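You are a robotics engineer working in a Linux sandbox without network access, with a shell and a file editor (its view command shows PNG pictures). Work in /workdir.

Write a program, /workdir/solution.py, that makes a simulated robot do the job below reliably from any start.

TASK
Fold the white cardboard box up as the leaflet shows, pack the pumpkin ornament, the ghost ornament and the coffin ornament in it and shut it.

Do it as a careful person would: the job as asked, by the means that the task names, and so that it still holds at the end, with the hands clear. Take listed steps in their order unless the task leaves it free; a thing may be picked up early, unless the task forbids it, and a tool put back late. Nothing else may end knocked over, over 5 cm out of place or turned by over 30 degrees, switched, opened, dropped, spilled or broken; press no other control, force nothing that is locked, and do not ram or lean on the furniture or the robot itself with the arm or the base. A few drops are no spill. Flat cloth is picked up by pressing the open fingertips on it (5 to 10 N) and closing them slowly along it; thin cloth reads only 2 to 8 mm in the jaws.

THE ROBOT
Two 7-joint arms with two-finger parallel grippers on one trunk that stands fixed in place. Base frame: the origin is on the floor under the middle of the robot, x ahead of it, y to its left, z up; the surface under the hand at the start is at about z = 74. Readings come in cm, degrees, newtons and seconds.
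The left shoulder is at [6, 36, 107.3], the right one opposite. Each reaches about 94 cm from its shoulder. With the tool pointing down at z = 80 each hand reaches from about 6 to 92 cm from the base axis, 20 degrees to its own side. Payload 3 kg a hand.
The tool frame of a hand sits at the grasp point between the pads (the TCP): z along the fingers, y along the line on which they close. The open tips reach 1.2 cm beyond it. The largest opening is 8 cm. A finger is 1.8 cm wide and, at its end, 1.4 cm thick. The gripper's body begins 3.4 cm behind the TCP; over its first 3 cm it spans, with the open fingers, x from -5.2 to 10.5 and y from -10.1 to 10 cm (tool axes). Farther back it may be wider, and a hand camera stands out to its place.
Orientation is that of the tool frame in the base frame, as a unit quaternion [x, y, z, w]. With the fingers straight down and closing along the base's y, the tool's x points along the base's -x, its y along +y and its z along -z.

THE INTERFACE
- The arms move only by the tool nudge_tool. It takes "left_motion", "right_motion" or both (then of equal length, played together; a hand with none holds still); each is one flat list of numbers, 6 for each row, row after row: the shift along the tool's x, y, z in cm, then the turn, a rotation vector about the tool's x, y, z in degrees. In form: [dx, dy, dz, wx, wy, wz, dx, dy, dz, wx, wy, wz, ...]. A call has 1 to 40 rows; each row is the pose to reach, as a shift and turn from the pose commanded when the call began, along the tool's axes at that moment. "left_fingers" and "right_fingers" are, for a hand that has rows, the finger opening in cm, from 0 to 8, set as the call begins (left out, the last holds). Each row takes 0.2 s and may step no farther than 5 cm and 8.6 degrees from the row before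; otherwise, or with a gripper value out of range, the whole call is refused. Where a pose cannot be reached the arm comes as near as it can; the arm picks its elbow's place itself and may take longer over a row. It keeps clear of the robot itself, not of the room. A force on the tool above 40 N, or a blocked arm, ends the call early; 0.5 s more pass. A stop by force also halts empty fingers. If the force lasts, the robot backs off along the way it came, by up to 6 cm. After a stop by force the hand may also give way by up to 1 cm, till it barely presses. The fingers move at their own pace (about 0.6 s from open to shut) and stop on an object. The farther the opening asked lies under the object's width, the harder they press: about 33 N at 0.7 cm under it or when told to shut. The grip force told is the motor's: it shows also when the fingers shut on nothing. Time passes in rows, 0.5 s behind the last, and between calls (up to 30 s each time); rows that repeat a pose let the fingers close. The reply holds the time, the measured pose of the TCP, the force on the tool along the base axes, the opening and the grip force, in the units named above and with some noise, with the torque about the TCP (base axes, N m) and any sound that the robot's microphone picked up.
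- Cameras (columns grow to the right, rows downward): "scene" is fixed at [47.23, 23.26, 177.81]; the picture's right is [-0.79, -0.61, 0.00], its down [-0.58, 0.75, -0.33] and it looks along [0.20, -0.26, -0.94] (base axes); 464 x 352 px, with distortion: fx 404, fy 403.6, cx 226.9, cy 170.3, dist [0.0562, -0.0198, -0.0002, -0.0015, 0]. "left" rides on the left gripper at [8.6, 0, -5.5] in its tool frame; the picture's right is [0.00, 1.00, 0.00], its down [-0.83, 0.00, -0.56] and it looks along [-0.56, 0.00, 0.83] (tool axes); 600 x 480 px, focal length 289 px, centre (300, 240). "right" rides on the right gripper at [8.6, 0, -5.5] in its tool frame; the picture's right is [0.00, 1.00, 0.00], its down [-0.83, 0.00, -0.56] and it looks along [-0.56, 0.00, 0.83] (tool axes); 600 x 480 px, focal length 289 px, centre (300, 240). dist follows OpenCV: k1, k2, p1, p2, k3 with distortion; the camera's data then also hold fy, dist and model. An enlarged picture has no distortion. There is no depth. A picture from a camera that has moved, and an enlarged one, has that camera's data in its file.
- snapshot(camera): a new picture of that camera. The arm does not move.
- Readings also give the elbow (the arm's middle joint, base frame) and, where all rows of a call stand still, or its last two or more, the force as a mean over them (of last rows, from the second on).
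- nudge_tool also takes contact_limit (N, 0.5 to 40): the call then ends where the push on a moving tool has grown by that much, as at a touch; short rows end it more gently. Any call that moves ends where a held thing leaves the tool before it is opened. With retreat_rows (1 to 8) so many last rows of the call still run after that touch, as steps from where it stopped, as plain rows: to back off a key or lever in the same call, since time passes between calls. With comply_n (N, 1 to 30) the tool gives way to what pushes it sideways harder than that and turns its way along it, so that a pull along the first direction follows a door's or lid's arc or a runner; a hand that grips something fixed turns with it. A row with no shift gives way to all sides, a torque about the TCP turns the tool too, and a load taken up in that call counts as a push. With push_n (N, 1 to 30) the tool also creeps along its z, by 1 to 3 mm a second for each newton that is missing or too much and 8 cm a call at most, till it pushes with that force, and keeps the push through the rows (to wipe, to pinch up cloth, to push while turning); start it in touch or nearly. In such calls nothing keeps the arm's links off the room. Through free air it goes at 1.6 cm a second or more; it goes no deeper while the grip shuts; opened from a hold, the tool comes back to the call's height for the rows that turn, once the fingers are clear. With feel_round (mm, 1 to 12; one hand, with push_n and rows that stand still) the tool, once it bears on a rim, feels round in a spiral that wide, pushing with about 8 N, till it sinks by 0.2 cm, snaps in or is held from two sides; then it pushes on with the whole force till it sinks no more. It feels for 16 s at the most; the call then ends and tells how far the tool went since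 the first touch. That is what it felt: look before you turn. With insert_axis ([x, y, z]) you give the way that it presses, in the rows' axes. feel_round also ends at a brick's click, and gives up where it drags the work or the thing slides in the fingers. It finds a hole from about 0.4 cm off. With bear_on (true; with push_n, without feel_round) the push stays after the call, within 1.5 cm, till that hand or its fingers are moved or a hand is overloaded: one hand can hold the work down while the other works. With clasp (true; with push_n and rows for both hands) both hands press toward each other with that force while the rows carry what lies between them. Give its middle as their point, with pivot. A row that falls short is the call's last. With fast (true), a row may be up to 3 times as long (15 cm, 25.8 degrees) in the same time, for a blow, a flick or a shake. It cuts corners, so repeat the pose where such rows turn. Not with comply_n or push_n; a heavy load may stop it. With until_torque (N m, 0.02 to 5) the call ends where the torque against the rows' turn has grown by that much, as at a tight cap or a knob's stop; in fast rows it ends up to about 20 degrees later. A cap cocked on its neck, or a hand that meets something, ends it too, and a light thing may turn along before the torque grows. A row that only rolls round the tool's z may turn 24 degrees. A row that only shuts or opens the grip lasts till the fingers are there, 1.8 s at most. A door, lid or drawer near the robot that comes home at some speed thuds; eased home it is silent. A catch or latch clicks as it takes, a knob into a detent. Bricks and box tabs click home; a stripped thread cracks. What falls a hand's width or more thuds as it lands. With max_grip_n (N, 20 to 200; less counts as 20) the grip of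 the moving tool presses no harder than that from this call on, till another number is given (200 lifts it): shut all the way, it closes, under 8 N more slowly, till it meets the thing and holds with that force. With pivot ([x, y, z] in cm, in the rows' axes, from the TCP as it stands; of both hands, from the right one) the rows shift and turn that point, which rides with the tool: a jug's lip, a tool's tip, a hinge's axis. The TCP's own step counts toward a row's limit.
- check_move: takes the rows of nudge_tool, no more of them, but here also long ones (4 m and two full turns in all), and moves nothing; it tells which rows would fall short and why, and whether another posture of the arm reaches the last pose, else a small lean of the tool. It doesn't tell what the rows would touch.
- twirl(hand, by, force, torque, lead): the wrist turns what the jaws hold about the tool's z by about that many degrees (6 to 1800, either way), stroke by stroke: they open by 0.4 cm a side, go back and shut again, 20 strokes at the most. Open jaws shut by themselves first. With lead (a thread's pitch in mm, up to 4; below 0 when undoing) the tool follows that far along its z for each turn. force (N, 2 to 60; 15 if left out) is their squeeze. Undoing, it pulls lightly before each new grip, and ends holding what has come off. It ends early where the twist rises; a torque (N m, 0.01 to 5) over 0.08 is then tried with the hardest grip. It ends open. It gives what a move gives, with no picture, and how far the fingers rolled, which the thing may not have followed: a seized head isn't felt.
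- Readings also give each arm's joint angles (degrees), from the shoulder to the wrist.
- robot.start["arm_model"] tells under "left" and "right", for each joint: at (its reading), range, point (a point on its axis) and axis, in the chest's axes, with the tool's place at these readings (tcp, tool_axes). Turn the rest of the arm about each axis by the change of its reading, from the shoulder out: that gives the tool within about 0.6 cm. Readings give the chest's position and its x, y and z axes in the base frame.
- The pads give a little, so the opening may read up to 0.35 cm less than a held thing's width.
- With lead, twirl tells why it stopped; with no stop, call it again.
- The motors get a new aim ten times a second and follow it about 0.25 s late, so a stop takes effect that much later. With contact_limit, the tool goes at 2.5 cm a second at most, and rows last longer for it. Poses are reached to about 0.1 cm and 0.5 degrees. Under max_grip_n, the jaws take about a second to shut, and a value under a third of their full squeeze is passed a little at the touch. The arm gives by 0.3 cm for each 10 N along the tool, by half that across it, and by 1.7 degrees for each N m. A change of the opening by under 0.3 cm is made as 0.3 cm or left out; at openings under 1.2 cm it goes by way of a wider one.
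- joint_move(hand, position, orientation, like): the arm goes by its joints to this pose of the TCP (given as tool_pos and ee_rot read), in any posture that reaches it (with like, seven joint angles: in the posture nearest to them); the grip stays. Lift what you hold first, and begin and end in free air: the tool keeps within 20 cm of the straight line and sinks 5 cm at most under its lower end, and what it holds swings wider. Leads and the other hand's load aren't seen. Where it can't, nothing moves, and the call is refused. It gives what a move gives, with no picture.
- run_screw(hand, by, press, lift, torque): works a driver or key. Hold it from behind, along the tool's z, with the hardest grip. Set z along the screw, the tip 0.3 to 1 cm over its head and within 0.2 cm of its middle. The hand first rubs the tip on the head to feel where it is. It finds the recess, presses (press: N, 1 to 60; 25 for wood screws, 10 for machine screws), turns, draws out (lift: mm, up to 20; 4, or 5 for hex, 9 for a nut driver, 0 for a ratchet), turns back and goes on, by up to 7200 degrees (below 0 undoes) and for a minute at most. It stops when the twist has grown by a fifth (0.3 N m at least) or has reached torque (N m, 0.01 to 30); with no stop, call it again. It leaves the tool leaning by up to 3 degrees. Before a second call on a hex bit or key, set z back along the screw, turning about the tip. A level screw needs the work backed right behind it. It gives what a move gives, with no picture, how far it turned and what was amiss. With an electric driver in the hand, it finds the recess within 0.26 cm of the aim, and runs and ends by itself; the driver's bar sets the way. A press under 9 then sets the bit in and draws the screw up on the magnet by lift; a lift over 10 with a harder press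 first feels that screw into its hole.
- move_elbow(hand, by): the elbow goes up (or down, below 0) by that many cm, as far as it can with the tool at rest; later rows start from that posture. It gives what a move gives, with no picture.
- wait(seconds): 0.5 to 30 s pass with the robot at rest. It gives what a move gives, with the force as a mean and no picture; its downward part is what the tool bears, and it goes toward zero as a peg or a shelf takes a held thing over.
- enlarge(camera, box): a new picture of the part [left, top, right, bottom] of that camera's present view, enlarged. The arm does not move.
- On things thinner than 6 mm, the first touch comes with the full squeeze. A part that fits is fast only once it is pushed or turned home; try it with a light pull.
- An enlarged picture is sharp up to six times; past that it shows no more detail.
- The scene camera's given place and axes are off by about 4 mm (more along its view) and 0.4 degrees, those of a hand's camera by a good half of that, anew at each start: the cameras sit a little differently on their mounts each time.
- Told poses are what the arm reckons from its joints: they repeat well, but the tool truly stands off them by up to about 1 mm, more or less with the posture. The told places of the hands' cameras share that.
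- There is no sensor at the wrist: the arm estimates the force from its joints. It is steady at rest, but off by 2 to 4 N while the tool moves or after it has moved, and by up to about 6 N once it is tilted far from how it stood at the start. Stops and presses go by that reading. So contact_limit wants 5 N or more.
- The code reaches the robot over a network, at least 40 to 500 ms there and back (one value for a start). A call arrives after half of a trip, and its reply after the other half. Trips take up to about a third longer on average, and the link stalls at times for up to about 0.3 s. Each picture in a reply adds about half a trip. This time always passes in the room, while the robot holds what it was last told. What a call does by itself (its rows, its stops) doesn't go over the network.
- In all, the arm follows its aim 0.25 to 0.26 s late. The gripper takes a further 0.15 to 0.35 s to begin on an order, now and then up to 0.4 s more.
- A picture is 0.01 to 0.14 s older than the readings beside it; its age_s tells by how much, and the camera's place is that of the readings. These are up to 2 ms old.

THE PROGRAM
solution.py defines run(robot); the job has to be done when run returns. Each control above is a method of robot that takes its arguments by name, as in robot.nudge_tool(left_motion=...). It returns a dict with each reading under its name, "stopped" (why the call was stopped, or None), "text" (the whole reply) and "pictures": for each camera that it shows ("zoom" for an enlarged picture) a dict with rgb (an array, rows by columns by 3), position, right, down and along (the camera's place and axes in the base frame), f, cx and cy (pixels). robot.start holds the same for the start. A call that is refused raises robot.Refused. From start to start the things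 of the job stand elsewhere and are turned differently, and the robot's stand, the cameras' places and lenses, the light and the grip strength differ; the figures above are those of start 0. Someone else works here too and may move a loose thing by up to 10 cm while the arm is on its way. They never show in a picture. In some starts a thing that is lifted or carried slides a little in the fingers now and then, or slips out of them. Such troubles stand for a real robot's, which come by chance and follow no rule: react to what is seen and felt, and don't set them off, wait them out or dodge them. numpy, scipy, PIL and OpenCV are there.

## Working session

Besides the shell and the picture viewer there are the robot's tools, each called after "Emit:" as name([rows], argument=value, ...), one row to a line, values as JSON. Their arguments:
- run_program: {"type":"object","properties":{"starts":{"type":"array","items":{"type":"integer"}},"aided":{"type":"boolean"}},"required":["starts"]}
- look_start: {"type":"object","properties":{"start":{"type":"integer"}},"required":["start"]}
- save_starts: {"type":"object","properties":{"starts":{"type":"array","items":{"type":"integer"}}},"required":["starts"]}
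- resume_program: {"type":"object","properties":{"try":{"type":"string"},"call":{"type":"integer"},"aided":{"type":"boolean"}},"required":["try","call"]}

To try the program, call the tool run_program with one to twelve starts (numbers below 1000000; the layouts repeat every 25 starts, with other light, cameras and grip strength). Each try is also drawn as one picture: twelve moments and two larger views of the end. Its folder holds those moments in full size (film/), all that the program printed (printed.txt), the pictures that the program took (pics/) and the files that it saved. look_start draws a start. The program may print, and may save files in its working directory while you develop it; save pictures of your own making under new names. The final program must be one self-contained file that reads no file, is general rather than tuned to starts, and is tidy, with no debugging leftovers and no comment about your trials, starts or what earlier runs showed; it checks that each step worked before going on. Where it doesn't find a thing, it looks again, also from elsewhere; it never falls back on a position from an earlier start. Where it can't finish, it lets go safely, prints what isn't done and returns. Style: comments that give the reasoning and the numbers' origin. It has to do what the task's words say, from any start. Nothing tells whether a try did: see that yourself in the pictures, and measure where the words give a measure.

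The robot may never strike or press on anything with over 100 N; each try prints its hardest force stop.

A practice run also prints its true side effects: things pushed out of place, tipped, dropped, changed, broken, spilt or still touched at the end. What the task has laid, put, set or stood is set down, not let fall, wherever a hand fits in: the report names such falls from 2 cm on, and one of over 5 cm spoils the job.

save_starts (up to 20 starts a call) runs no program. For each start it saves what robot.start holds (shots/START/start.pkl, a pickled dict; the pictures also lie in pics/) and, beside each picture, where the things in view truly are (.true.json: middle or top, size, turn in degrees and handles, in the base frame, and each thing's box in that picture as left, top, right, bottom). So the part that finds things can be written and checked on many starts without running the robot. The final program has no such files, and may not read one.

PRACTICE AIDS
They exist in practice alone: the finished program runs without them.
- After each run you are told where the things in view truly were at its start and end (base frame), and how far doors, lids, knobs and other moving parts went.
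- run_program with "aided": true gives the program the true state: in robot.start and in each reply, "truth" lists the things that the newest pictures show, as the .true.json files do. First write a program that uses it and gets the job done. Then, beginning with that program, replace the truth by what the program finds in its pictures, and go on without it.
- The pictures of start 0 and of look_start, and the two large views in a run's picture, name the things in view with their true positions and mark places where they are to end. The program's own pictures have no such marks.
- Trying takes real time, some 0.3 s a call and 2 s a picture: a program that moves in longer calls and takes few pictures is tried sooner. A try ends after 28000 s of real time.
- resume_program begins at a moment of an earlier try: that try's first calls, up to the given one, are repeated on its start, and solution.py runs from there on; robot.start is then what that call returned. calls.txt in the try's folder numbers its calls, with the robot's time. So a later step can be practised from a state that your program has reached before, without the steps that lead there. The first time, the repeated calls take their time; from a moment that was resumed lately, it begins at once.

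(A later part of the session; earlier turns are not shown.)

```bash
cd /workdir && wc -l src/*.py && cat src/e_job.py
```

```text
  194 src/a_model.py
  378 src/b_vision.py
  214 src/c_motion.py
  133 src/d_look.py
  616 src/e_job.py
 1535 total
# -------------------------------------------------------------------- the job

# A crease keeps about 0.62 of a bend that is held for some seconds, so a panel that is to stay
# upright has to be bent to 150 degrees or more. It then springs back to rest; under least it is redone.
Bend = namedtuple("Bend", "angle seconds rest least")
SIDE_BEND = Bend(151, 7, 83, 72)  # the ears' roots meet the floor, so a side goes no further
EAR_BEND = Bend(160, 3, 90, 80)
WING_BEND = Bend(168, 5, 94, 85)
# The lid has no catch. Bent no further than this, the flap springs against the inner wall
# hard enough to hold the lid shut.
FLAP_BEND = Bend(112, 3, 62, 48)

WALL_X = 61      # of the base's middle: here the left arm reaches the far side's edge,
WING_X = 63.5    # and here the near wing's edge is still over the table
FRONT_ROOM = 22.5  # mat needed from the base's middle: to get under the inner wall,
FLAP_ROOM = 37     # to get under the flap,
LID_STATION = 33   # and how far out a hand must be to rise while the other holds the lid
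# (u, v) of each ornament in the box and whether the fingers close along v there. The fingers are
# 2.5 cm thick at the walls' top, so the last one goes in crosswise.
SLOTS = {"ghost": (3.2, 2.3, True), "coffin": (-3.2, 2.3, True), "pumpkin": (-1.0, -3.0, False)}
GRIP_HEIGHT = 0.75  # fingertips above an ornament's underside, so that in the box the palm clears the walls


class Job(Lookout):

    # ---- holding and moving the box

    def hold_down(self, hand, v, lean):
        """Pin the card to the table; 28 N holds it against the 10 N it takes to lift an edge."""
        pose = resting(leaning(lean, self.outward(hand)), self.box.at(0, v, CARD))
        self.fly(hand, pose.up(1.2), fingers=0)
        self.press(hand, pose, 28)

    def palm_over(self, hand, distance, lean):
        """Hover with the palm across both side walls. Gives the pose in which it lies on them."""
        axes = leaning(lean, self.outward(hand), camera_on_top=False)
        pose = part_at(axes, [2, 0, PALM], self.box.origin + self.outward(hand) * distance + UP * HEIGHT)
        self.station(hand, axes, fingers=0)
        self.fly(hand, pose.up(1.5))
        return pose

    def shift_box(self, x, y):
        """Take the box by a wall and set it down at (x, y), with the lid straight to one side."""
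        box = self.box
        swing = wrapped(90 - 90 * box.lid_side - box.yaw)
        if np.hypot(x - box.x, y - box.y) < 1.2 and abs(swing) < 3:
            return
        if box.locked:
            hand, grip = box.front, Pose(box.at(0, -7.83, 3.9), tool_axes(-UP, -box.u))
            self.station(hand, grip.axes)
        else:  # by a side wall, abreast of the blank's middle
            place = box.at(-SIDE if self.angle(side_name(-1)) > SIDE_BEND.least else SIDE, 5, 3.7)
            hand, grip = "left", Pose(place, toward_shoulder("left", place, box.v))
        self.fly(hand, grip.up(3.5), fingers=4)
        self.move(hand, grip, step=1)
        self.work(hand, fingers=0, hold=4)

        # While the box turns, its ends are kept inside the free strip.
        stages = [box.moved(box.x + (x - box.x) * share, box.y + (y - box.y) * share, box.yaw + swing * share)
                  for share in np.linspace(0, 1, 9)]
        spans = [np.concatenate(list(stage.corners().values()))[:, 1] for stage in stages]
        bounds = np.r_[self.strip, spans[0], spans[-1]]
        way = []
        for stage, span in zip(stages, spans):
            aside = max(0, bounds.min() - span.min()) - max(0, span.max() - bounds.max())
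            way.append(grip.turned(box.origin, UP, stage.yaw - box.yaw)
                       .shifted(stage.origin - box.origin + [0, aside, 0.25]))
        self.move(hand, *way, way[-1].up(-0.25), step=1.2, swing=4, hold=1)
        self.work(hand, fingers=3.5, hold=3)
        self.move(hand, self.aim[hand].up(5))
        self.box = stages[-1]
        self.look(hand, out=9)

    def make_room(self, x, y, front_room, lid_room):
        """Shift the box as near to (x, y) as leaves that much of the free strip on each side of its middle."""
        right, left = (front_room, lid_room)[::self.box.lid_side]
        # Where the strip is too narrow, the left is the side to give: the mat ends before the shirts begin.
        y = max(min(y, self.strip[1] - left), self.strip[0] + right)
        for _ in range(2):  # a second time only if the wall slid in the fingers
            self.shift_box(x, y)

    # ---- bending a panel

    def lift_edge(self, hand, axes, crease, flat, length, lag=0.33, height=CLEAR):
        """Lift a flat panel, which no finger gets under, by the friction on its cut edge.

        crease is a point on the table under the crease and flat the way the panel lies from it.
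        The backs of the shut fingers push on the edge with about 10 N and rise along its arc.
        Gives how much further in than expected the edge was felt.
        """
        lead = (tip_corners(axes) @ -flat).max() - resting(axes, np.zeros(3)).place @ flat

        def at(out, up):  # the leading finger's back that far out, the tips that far up
            return resting(axes, crease + flat * (out + lead) + UP * up)

        # The edge is under 3 mm high, so the tips slide in on the table, which is found by touch.
        beside, on_top = at(length + 0.7, 0), at(length - 1.5 - lead, CARD)
        self.fly(hand, beside.up(1.2), fingers=0, height=height)
        try:
            level = self.feel(hand, beside.up(0.35), 0.9) - beside.place[2] - 0.08
        except Trouble:  # they are beyond the table's rim and have to pass just over it
            self.move(hand, beside.up(1.2), on_top.up(1), step=1)
            level = self.feel(hand, on_top.up(0.35), 0.9) - on_top.place[2] + 0.05
            self.move(hand, on_top.up(0.6), beside.up(1), step=1)
        self.move(hand, beside.up(level), step=0.2, hold=1)
        bite = 0.45
        for _ in range(4):
            self.move(hand, at(length - bite, level), step=0.22, hold=1)
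            missing = lag - self.lag(hand) @ flat
            if missing < 0.05:
                break
            bite += min(0.45, 1.6 * missing)
        further = np.clip(bite - self.lag(hand) @ flat - 0.1, 0, 0.6)  # the box gives by 0.1 cm
        # Past 45 degrees the edge slides off the finger; the panel then stays at about 15.
        self.move(hand, *(at((length - bite - min(0.15, angle / 100)) * cosd(angle),
                             level + (length - 0.3) * sind(angle)) for angle in steps(0, 45, 14 / length)), hold=1)
        self.move(hand, at(length + 2, length * sind(45)), step=0.6)
        return further

    def bend_inward(self, hand, name, axes, crease, flat, length, bend, height=CLEAR):
        """Lift a side or a wing, then get under it and bend it far past upright."""
        if self.angle(name) < 10:
            tilted = turn(np.cross(flat, UP), 3) @ axes  # so that the trailing finger can't catch on the table's rim
            crease = crease - flat * self.lift_edge(hand, tilted, crease, flat, length, height=height)
        radius = length - 1.1

        def at(out, up):  # the shut fingers' leading back that far out from the crease
            return resting(axes, crease + flat * (out + THICK) + UP * up)

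        def pushing(angle):  # up to upright the panel's edge slides on the finger, then the tip on the panel
            if angle <= 90:
                return at(length * cosd(angle) + CARD / 2 * sind(angle), max(0.3, length * sind(angle) - 1.15))
            return at(radius * cosd(angle) + CARD / 2 * sind(angle), radius * sind(angle) + CARD / 2 * (1 - cosd(angle)))

        if self.angle(name) >= 10:
            self.fly(hand, at(length + 2, 3), fingers=0, height=height)
        self.move(hand, at(length + 1, 0.3), pushing(10), step=1)
        self.move(hand, *map(pushing, steps(10, bend.angle, 5)), hold=2)
        self.wait(bend.seconds)
        self.move(hand, *map(pushing, steps(bend.angle, 70, 9)), at(length * cosd(70) + 0.5, length + 1), hold=1)
        self.box = self.box.folded({name: bend.rest})

    def expect(self, creases, least):
        low = [name for name in creases if self.angle(name) < least]
        if low:
            raise Trouble(f"the {' and the '.join(low)} did not stay bent")

    # ---- leaflet step 2: the sides

    def side_plan(self):
        """Which side to raise next, and which hand holds: the first way that both arms reach."""
        for su in (-1, 1):
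            if self.angle(side_name(su)) >= SIDE_BEND.least:
                continue
            for holder, lifter in (HANDS[::-1], HANDS):
                toward = self.outward(holder)
                # Both poses are taken 2 cm too far out, to have some reach to spare.
                hold = resting(leaning(45, toward), self.box.origin + toward * 11.8 + [2, 0, 0])
                lift = resting(leaning(30, -toward), self.box.at(su * 16, 0, 0) + toward * 6.5 + [2, 0, 0])
                if all(self.reaches(hand, [pose.at_least(CLEAR), pose])
                       for hand, pose in ((holder, hold), (lifter, lift))):
                    return su, holder, lifter
        raise Trouble("no side is in reach")

    def raise_side(self):
        su, holder, lifter = self.side_plan()
        end = 1 if holder == self.box.back else -1
        self.hold_down(holder, 11.8 * end, 45)
        self.look_down(lifter)
        # The push comes as near to the holding hand as the side's length allows, or the blank would turn.
        self.bend_inward(lifter, side_name(su), leaning(30, self.outward(lifter)),
                         self.box.at(su * SIDE, 6.5 * end, 0), self.box.u * su, WALL, SIDE_BEND)
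        self.release(holder)
        self.look_down(lifter, side_name(su), u=7 * su - 7)  # so that the wall is not seen edge-on
        self.park(holder)
        self.park(lifter)
        self.expect([side_name(su)], SIDE_BEND.least)

    def raise_sides(self):
        """The first where the blank lies; it then serves as a handle to bring the other in reach."""
        def standing():
            return sum(self.angle(side_name(su)) >= SIDE_BEND.least for su in (1, -1))

        if not standing():
            self.raise_side()
        self.make_room(WALL_X, max(self.box.y, 10), FRONT_ROOM, FLAP_END + 1)  # y for the left arm's sake
        if standing() < 2:
            self.park("left")
            self.raise_side()

    # ---- leaflet step 3: the ears

    def fold_ear(self, hand, su, sv):
        box = self.box
        axes = leaning(30, box.v * sv)
        corners = tip_corners(axes)
        middle = corners.mean(0) * [1, 1, 0] + UP * corners[:, 2].min()

        def pushing(angle, up=2.6):  # 4.2 cm out on the ear, at half its height
            along = box.v * sv * cosd(angle) - box.u * su * sind(angle)
            outside = box.u * su * cosd(angle) + box.v * sv * sind(angle)
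            gap = CARD / 2 + ((corners - middle) @ -outside).max()
            return Pose(box.at(su * 7.95, sv * EAR, up) + along * 4.2 + outside * gap - middle, axes)

        self.fly(hand, pushing(-15, 7), fingers=0, height=TABLE + 10)
        self.move(hand, pushing(-15), step=1.5)
        self.move(hand, *map(pushing, steps(-15, EAR_BEND.angle, 8)), hold=1)
        self.wait(EAR_BEND.seconds)
        self.move(hand, *map(pushing, steps(EAR_BEND.angle, 70, 14)), pushing(70, 7), hold=1)
        self.box = box.folded({ear_name(su, sv): EAR_BEND.rest})

    def fold_ears(self, sv):
        """Both ears at one end, while the other hand's palm keeps the sides from tipping."""
        worker, holder = (self.box.back, self.box.front)[::sv]
        ears = [ear_name(su, sv) for su in (1, -1)]
        self.press(holder, self.palm_over(holder, 5.5, 25), 20)
        self.look(worker)
        for su in (1, -1):
            if self.angle(ear_name(su, sv)) < EAR_BEND.least:
                self.fold_ear(worker, su, sv)
        self.release(holder)
        self.station(holder)
        self.look(worker, *ears, out=23)  # so that they are not seen edge-on
        self.expect(ears, EAR_BEND.least)

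    # ---- leaflet steps 4 to 6: the front wall

    def jaws(self, inward, up, tilt, opening):
        """Fingers that close along v and point tilt degrees into the box.

        The inner finger's tip is inward from the front wall's crease and up from the table.
        """
        box = self.box
        axes = tool_axes(box.v * sind(tilt) - UP * cosd(tilt), -box.u)
        closing = box.v * cosd(tilt) + UP * sind(tilt)
        return Pose(box.at(0, inward - END, up) - closing * opening / 2 - axes[:, 2] * TIP, axes)

    def square_sides(self):
        """Draw the sides upright by the front ears and hold them so, or the front wall would wedge."""
        box = self.box
        palm = self.palm_over(box.back, 6.5, 30)
        if self.angle("inner wall") > 30:  # bent over once already, it covers the ears
            return self.press(box.back, palm, 24)
        on_ears = Pose(box.at(0, -EAR, 4.45 + TIP), leaning(0, -box.v, camera_on_top=False))
        self.station(box.front, on_ears.axes, fingers=8)
        self.fly(box.front, on_ears.up(1.1))
        self.move(box.front, on_ears.up(0.2), step=0.2, hold=1)
        self.work(box.front, on_ears, fingers=6.2, hold=5)
        self.press(box.back, palm, 24)
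        self.move(box.front, on_ears.up(3), step=1)
        self.box = box.folded({side_name(1): 90, side_name(-1): 90})

    def raise_front_wall(self):
        """Stand the wall up and start the bend at its top; it falls back to about 50 degrees."""
        box, hand, further = self.box, self.box.front, 0
        if box.corners()["inner wall"][:, 2].max() < TABLE + 0.9:
            axes = self.jaws(0, 0, -6, 0).axes
            self.station(hand, axes)
            further = self.lift_edge(hand, axes, box.at(0, -END - WALL, 0), -box.v, INNER_END - END - WALL, lag=0.3)

        def tip(inward, up, lean=25):
            return part_at(leaning(lean, -box.v), [HALF_WIDE, 0, TIP], box.at(0, inward + further - END, up))

        self.move(hand, tip(-12, 7, 0).shifted(-box.v * 2), fingers=0)
        self.move(hand, tip(-11.3, 4, 0), tip(-11.3, 1, 0), step=1.5)
        self.move(hand, tip(-11.2, 0.25, 0), step=0.3)
        # Under the free edge, then on an arc of 6.4 cm round the wall's crease, just above its top.
        self.move(hand, tip(-10.05, 0.3, 3), tip(-9.75, 1.1, 12), tip(-9.15, 2.3, 22), tip(-8, 3.4), tip(-6.3, 4.3),
                  tip(-4.6, 4.8), tip(-3.2, 5.7), tip(-1.6, 6.35), tip(0, 6.5), tip(0.7, 6.5),
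                  step=0.5, swing=4, hold=1)
        self.wait(3)
        self.move(hand, tip(1.2, 7.6), tip(2.6, 7.3), tip(3.6, 6.2), step=0.5, hold=6)
        self.move(hand, tip(1, 8), tip(-3, 9), tip(-7, 10), step=1.2, hold=1)
        self.box = box.folded(FRONT_SHAPES["raised"])
        self.look(hand, "front wall")
< truncated lines 283-325 >
...ut=LID_STATION)
        self.box = box.folded(TRAY if self.clicks else FRONT_SHAPES["rolled"])
        self.look(hand, "front wall", out=11)
        if not self.box.locked:
            raise Trouble("the front wall sprang open")
        # The flat palm leaves the top 10 degrees short of level; a fingertip over each tab does the rest.
        top = resting(leaning(0, -box.v), self.box.at(0, -7.7, HEIGHT + 0.25), 7)
        self.fly(hand, top.up(1.2), fingers=7)
        self.press(hand, top, 30)
        self.release(hand)

    def lock_front_wall(self):
        """Each of the two tabs clicks as it goes home."""
        box = self.box
        if box.locked:
            above = self.jaws(2.1, 7, 0, 3).shifted(box.u * -5)
            self.station(box.front, above.axes, fingers=3)
            self.fly(box.front, above)
        else:
            self.square_sides()
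            self.look(box.front)
            if self.angle("front wall") < 30:
                self.raise_front_wall()
        try:
            if not box.locked:
                self.roll_front_wall()
            self.seat_tabs()
        except Trouble:
            self.work(box.front, fingers=8, hold=4)
            raise
        if self.clicks < 2:
            raise Trouble("the inner wall's tabs did not click home")

    # ---- leaflet step 8: the flap and the wings

    def fold_flap(self):
        box, hand = self.box, self.box.back
        crease = box.at(-4.2, END + WALL + LID, 0)  # off the middle, to pass the other hand's camera
        length = FLAP_END - END - WALL - LID

        def tip(out, up, lean):
            return part_at(leaning(lean, box.v), [HALF_WIDE, 0, TIP], crease + box.v * out + UP * up)

        def pushing(angle):
            return against(leaning(42, box.v), crease + UP * CARD / 2, box.v, angle, 3.1)

        if self.angle("flap") < 10:
            axes = tool_axes(box.v * sind(6) - UP * cosd(6), -box.u)
            self.station(hand, axes, out=LID_STATION)
            crease -= box.v * self.lift_edge(hand, axes, crease, box.v, length)
            self.move(hand, self.aim[hand].up(2).shifted(box.v * 2), step=1.5)
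        self.move(hand, tip(7, 4, 0), tip(5, 1, 0), fingers=0, step=1.5)
        self.move(hand, tip(4.8, 0.25, 0), step=0.3)
        self.move(hand, tip(3.9, 0.35, 3), tip(3.4, 1.3, 15), tip(2.3, 2.3, 30), step=0.4, swing=4)
        self.move(hand, *map(pushing, steps(50, FLAP_BEND.angle, 5)), swing=4, hold=2)
        self.wait(FLAP_BEND.seconds)
        self.move(hand, *map(pushing, steps(FLAP_BEND.angle, 50, 9)), pushing(50).up(4).shifted(box.v), hold=1)
        self.box = box.folded({"flap": FLAP_BEND.rest})

    def fold_wing(self, su):
        # The hands are too close here for this one to rise, so it comes and goes low, by the flap.
        box, hand = self.box, self.box.back
        axes = leaning(32, box.v)  # which also keeps the two wrists apart
        gate = Pose(box.at(su * 11, 31, 6.5), axes)
        self.move(hand, gate)
        self.raise_elbow(hand)
        self.move(hand, Pose(box.at(su * 12, 23, 6.5), axes))
        self.bend_inward(hand, wing_name(su), axes, box.at(su * WING, 23, 0), box.u * su, WING_WIDTH, WING_BEND,
                         height=gate.place[2])
        self.move(hand, self.aim[hand].at_least(gate.place[2]), gate)

    def fold_lid_panels(self):
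        """These are bent while the lid still lies on the table, which alone can back their creases."""
        # The arms have most room with the lid before the robot's middle.
        self.make_room(WING_X, -20 * self.box.lid_side, END + 5, FLAP_ROOM)
        back, front = self.box.back, self.box.front
        self.station(back, out=LID_STATION)
        self.station(front, leaning(38, -self.box.v))
        self.hold_down(front, 17.5, 38)
        self.look(back, out=LID_STATION)
        wings = [wing_name(su) for su in (1, -1)]
        for su in (1, -1):
            if self.angle(wing_name(su)) < WING_BEND.least:
                self.fold_wing(su)
        self.look(back, *wings, out=LID_STATION)
        self.expect(wings, WING_BEND.least)  # now, since a bent flap would be in the leaning hand's way
        if self.angle("flap") < FLAP_BEND.least:
            self.fold_flap()
        self.look(back, "flap", out=LID_STATION)
        self.release(front)
        self.station(front)
        self.expect(["flap"], FLAP_BEND.least)

    # ---- packing

    def bring_in_reach(self):
        """Upright, the right hand reaches 80 cm from its shoulder, and the slots lie up to 3.5 cm off the middle."""
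        shoulder = SHOULDER["right"]
        if np.linalg.norm((self.box.origin - shoulder)[:2]) > 76.5:
            # The bent flap ends at v = 30.2, and a finger beside an ornament stands 2 cm over the board's edge.
            y = self.strip[0] + (33 if self.box.lid_side < 0 else FRONT_ROOM)
            x = shoulder[0] + np.sqrt(75.5 ** 2 - (y - shoulder[1]) ** 2)
            self.shift_box(np.clip(x, WALL_X - 2, WING_X), y)
        self.station("left", leaning(33, self.outward("left")), out=LID_STATION)

    def take(self, name, middle, head):
        """Grip the ornament across its width. Gives the pose at which it rests on what it lay on."""
        ornament = ORNAMENTS[name]
        axes = toward_shoulder("right", middle, head)
        low = part_at(axes, [0, 0, TIP], (middle + head * ornament.grip) * [1, 1, 0] + UP * TABLE)
        self.move("right", low.up(5), fingers=ornament.width + 1.4)
        self.move("right", low.up(2.4), step=1)
        grip = low.up(self.feel("right", low.up(1.25), 1.7) - low.place[2] + GRIP_HEIGHT)
        self.move("right", grip, step=0.5)
        self.work("right", fingers=0, hold=6, max_grip_n=25)
        if abs(self.opening("right") - ornament.width) > 0.8:
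            raise Trouble(f"the fingers did not get the {name}")
        return grip

    def set_down(self, name, pose):
        """By touch, since the ornament may have slid in the fingers."""
        self.move("right", pose.up(1.2), step=1)
        self.feel("right", pose.up(0.6), 1.2)
        self.move("right", Pose(self.pose("right").place, pose.axes), step=0.3)
        self.move("right", fingers=ORNAMENTS[name].width + 0.7, hold=4, max_grip_n=200)
        self.move("right", pose.up(6), step=1.2)

    def pack(self, name):
        self.bring_in_reach()
        middle, head = self.find_ornament(name)
        grip = self.take(name, middle, head)
        u, v, along_v = SLOTS[name]
        height = TABLE + HEIGHT + 0.8 + GRIP_HEIGHT + TIP  # no higher than the walls need
        try:
            self.look("left", out=14)
            self.station("left", out=LID_STATION)
            slot = self.box.at(u, v, CARD + GRIP_HEIGHT)
            axes = toward_shoulder("right", slot, self.box.u if along_v else self.box.v)
            end = part_at(axes, [(middle - grip.place) @ grip.axes[:, 0], 0, TIP], slot)
            self.move("right", grip.at_least(height), step=1.2)
            self.move("right", end.at_least(height), step=2.5, swing=6)
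        except Dropped:
            raise
        except Trouble:
            self.move("right", grip.at_least(height), step=2.5)
            self.set_down(name, grip)
            raise
        self.set_down(name, end)
        found = self.inspect(name, slot + UP, axes[:, 0])
        if not found or np.linalg.norm((found[0] - slot)[:2]) > 1.3:
            raise Trouble(f"the {name} does not lie in its place")

    # ---- leaflet steps 7 and 9: the back wall and the lid

    def raise_lid(self):
        """By the near wing, far enough that it stays 20 degrees up and a finger gets under it."""
        box, hand = self.box, self.box.back
        grip = Pose(box.at(-WING, 21.5, 3.9), leaning(46, box.v))  # palm clear of the wing and of the flap

        def swung(angle):
            return grip.turned(box.at(0, END, CARD / 2), np.cross(box.v, UP), angle)

        self.fly(hand, grip.up(5), fingers=2.4)
        self.move(hand, grip, step=1)
        self.work(hand, fingers=0, hold=4)
        self.move(hand, *map(swung, steps(0, 66, 4)), hold=10)
        self.move(hand, *map(swung, steps(66, 31, 6)), hold=1)
        self.work(hand, fingers=2.4, hold=3)
        self.move(hand, self.aim[hand].up(6))

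    def swing_lid_over(self):
        """Push the back wall upright and the lid past it, ending with a press on the crease between them."""
        box, hand = self.box, self.box.back

        def pushing(wall, lid, radius, lean):
            crease = box.at(0, END + WALL * cosd(wall), CARD / 2 + WALL * sind(wall))
            return against(leaning(lean, box.v, camera_on_top=False), crease, box.v, wall + lid, radius)

        # Angles of the back wall and the lid, the finger's place on the lid and its lean. The wall's
        # crease is the weaker, so it is upright before the wings come down between the sides.
        keys = np.array([(18, 0, 13.6, 42), (45, 3, 13.6, 42), (79, 9, 13, 42), (90, 20, 12, 40),
                         (90, 40, 6, 35), (90, 50, 3, 30), (90, 58, 1.5, 28)])
        start = pushing(*keys[0])
        self.station(hand, start.axes, fingers=0, out=LID_STATION)
        self.move(hand, start.shifted(box.v * 5), start, step=1.5)
        for a, b in zip(keys, keys[1:]):
            size = max(abs((b - a)[:2].sum()) / 4, abs(b[2] - a[2]) / 0.8)
            self.move(hand, *(pushing(*a + (b - a) * share) for share in steps(0, 1, 1 / size)))
        crease = part_at(leaning(28, box.v, camera_on_top=False), [0.55, 0, TIP], box.at(0, 8.22, 5.17))
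        self.press(hand, crease, 20, touching=True)

    def tuck_flap(self):
        """One finger brings the lid down while the other bends the flap in to pass the wall's top."""
        box, hand = self.box, self.box.front

        def ray(angle):
            return np.array([cosd(angle), sind(angle)])

        def cupping(lid):  # the upper finger 2 cm before the flap's crease, the lower 2 cm down the flap
            hinge, flap = np.array([2 * END + 0.3, HEIGHT]), lid + 103
            upper = hinge + (LID - 2) * ray(lid) + CARD / 2 * ray(lid - 90)
            span = upper - (hinge + LID * ray(lid) + 2 * ray(flap) + CARD / 2 * ray(flap - 90))
            return *upper, np.degrees(np.arctan2(span[1], span[0])), np.linalg.norm(span)

        start = self.jaws(*cupping(153))
        away = start.up(4).shifted(box.v * -9)
        self.move(hand, self.aim[hand].up(1).shifted(box.v * -6), Pose(away.place, self.aim[hand].axes))
        self.move(hand, away, start.shifted(start.axes[:, 2] * -3), fingers=cupping(153)[3])
        self.move(hand, start, step=0.4, hold=1)
        self.move(hand, *(self.jaws(*cupping(lid)) for lid in steps(153, 167, 1)), hold=1)
        inward, up, tilt, _ = cupping(167)
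        self.work(hand, self.jaws(inward, up, tilt - 8, 5.5), fingers=5.5, step=0.5, hold=2)

    def press_lid_home(self):
        hand = self.box.front
        self.move(hand, self.jaws(3.3, 5.6, 15, 5.5), step=0.3, swing=2, hold=1)
        self.move(hand, self.jaws(3.3, HEIGHT - 0.2, 15, 5.5), step=0.2, hold=10)

    def lid_angle(self):
        """180 when the lid lies level on the box."""
        return self.angle("back wall") + self.angle("lid")

    def shut(self):
        back, front = self.box.back, self.box.front
        self.station(back, out=LID_STATION)
        if self.lid_angle() < 150:
            # Leaning this far, the front hand holds the box and stays out of the lid's way.
            on_wall = resting(leaning(55, -self.box.v), self.box.at(0, -EAR, HEIGHT + 0.05), 5)
            self.station(front, on_wall.axes, fingers=5)
            self.fly(front, on_wall.up(1.2))
            self.press(front, on_wall, 16)
            self.look(back, out=LID_STATION)
            if self.angle("back wall") < 18:
                self.raise_lid()
                self.look(back, "back wall", out=LID_STATION)
                self.expect(["back wall"], 15)
            self.swing_lid_over()
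            self.release(front)
            self.tuck_flap()
        else:  # the flap is in already and only the last push is lacking
            above = self.jaws(3.3, 10, 15, 5.5)
            self.station(front, above.axes, fingers=5.5)
            self.fly(front, above)
        self.press_lid_home()
        for hand in (back, front):
            self.release(hand)
            self.station(hand)
        self.wait(5)  # a lid that isn't held by its flap opens within this time
        self.box = self.box.folded({"back wall": 88, "lid": 92, "flap": 87})
        self.look(back, "lid", out=12)  # from here a raised lid would stand out against the mat
        if self.lid_angle() < 175:
            raise Trouble("the lid did not stay shut")

    # ---- when something goes wrong

    def let_go(self):
        """Open a little, back away along the fingers, and then each hand to its own side."""
        for stage in ("open", "back", "aside"):
            for hand, side in zip(HANDS, (1, -1)):
                here = self.pose(hand)
                try:
                    if stage == "open":
                        self.move(hand, here, fingers=min(8, self.opening(hand) + 1), step=0.5, hold=3,
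                                  max_grip_n=200)
                    elif here.place[2] < CLEAR:
                        shift = here.axes[:, 2] * -4 if stage == "back" else np.array([0, 8 * side, 6])
                        self.move(hand, here.shifted(shift), step=1)
                except Trouble:
                    pass  # a hand that is stopped here still gets its next stage


def run(robot):
    job = Job(robot)
    # What is to be done, the step that does it, and the creases that it may leave at any angle.
    plan = [
        ("find the blank", lambda: job.strip or job.find_box(), ()),
        ("raise the sides", job.raise_sides, [side_name(su) for su in (1, -1)]),
        ("fold the back ears", lambda: job.fold_ears(1), [ear_name(su, 1) for su in (1, -1)]),
        ("fold the front ears", lambda: job.fold_ears(-1), [ear_name(su, -1) for su in (1, -1)]),
        ("lock the front wall", job.lock_front_wall, ["front wall", "wall top", "inner wall"]),
        ("fold the flap and the wings", job.fold_lid_panels, ["flap", wing_name(1), wing_name(-1)]),
        *((f"pack the {name}", lambda name=name: job.pack(name), ()) for name in SLOTS),
        ("shut the lid", job.shut, ["back wall", "lid", "flap"]),
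        ("take the hands away", lambda: [job.park(hand) for hand in HANDS], ()),
    ]
    for number, (what, step, creases) in enumerate(plan):
        for attempt in range(4):
            try:
                if attempt:
                    job.find_box(creases)
                step()
                break
            except (Trouble, robot.Refused) as trouble:
                print(f"Trying to {what}: {trouble}")
                job.let_go()
        else:
            print("Not done:", "; ".join(entry[0] for entry in plan[number:]))
            return
    print("The box is folded, packed and shut.")
```

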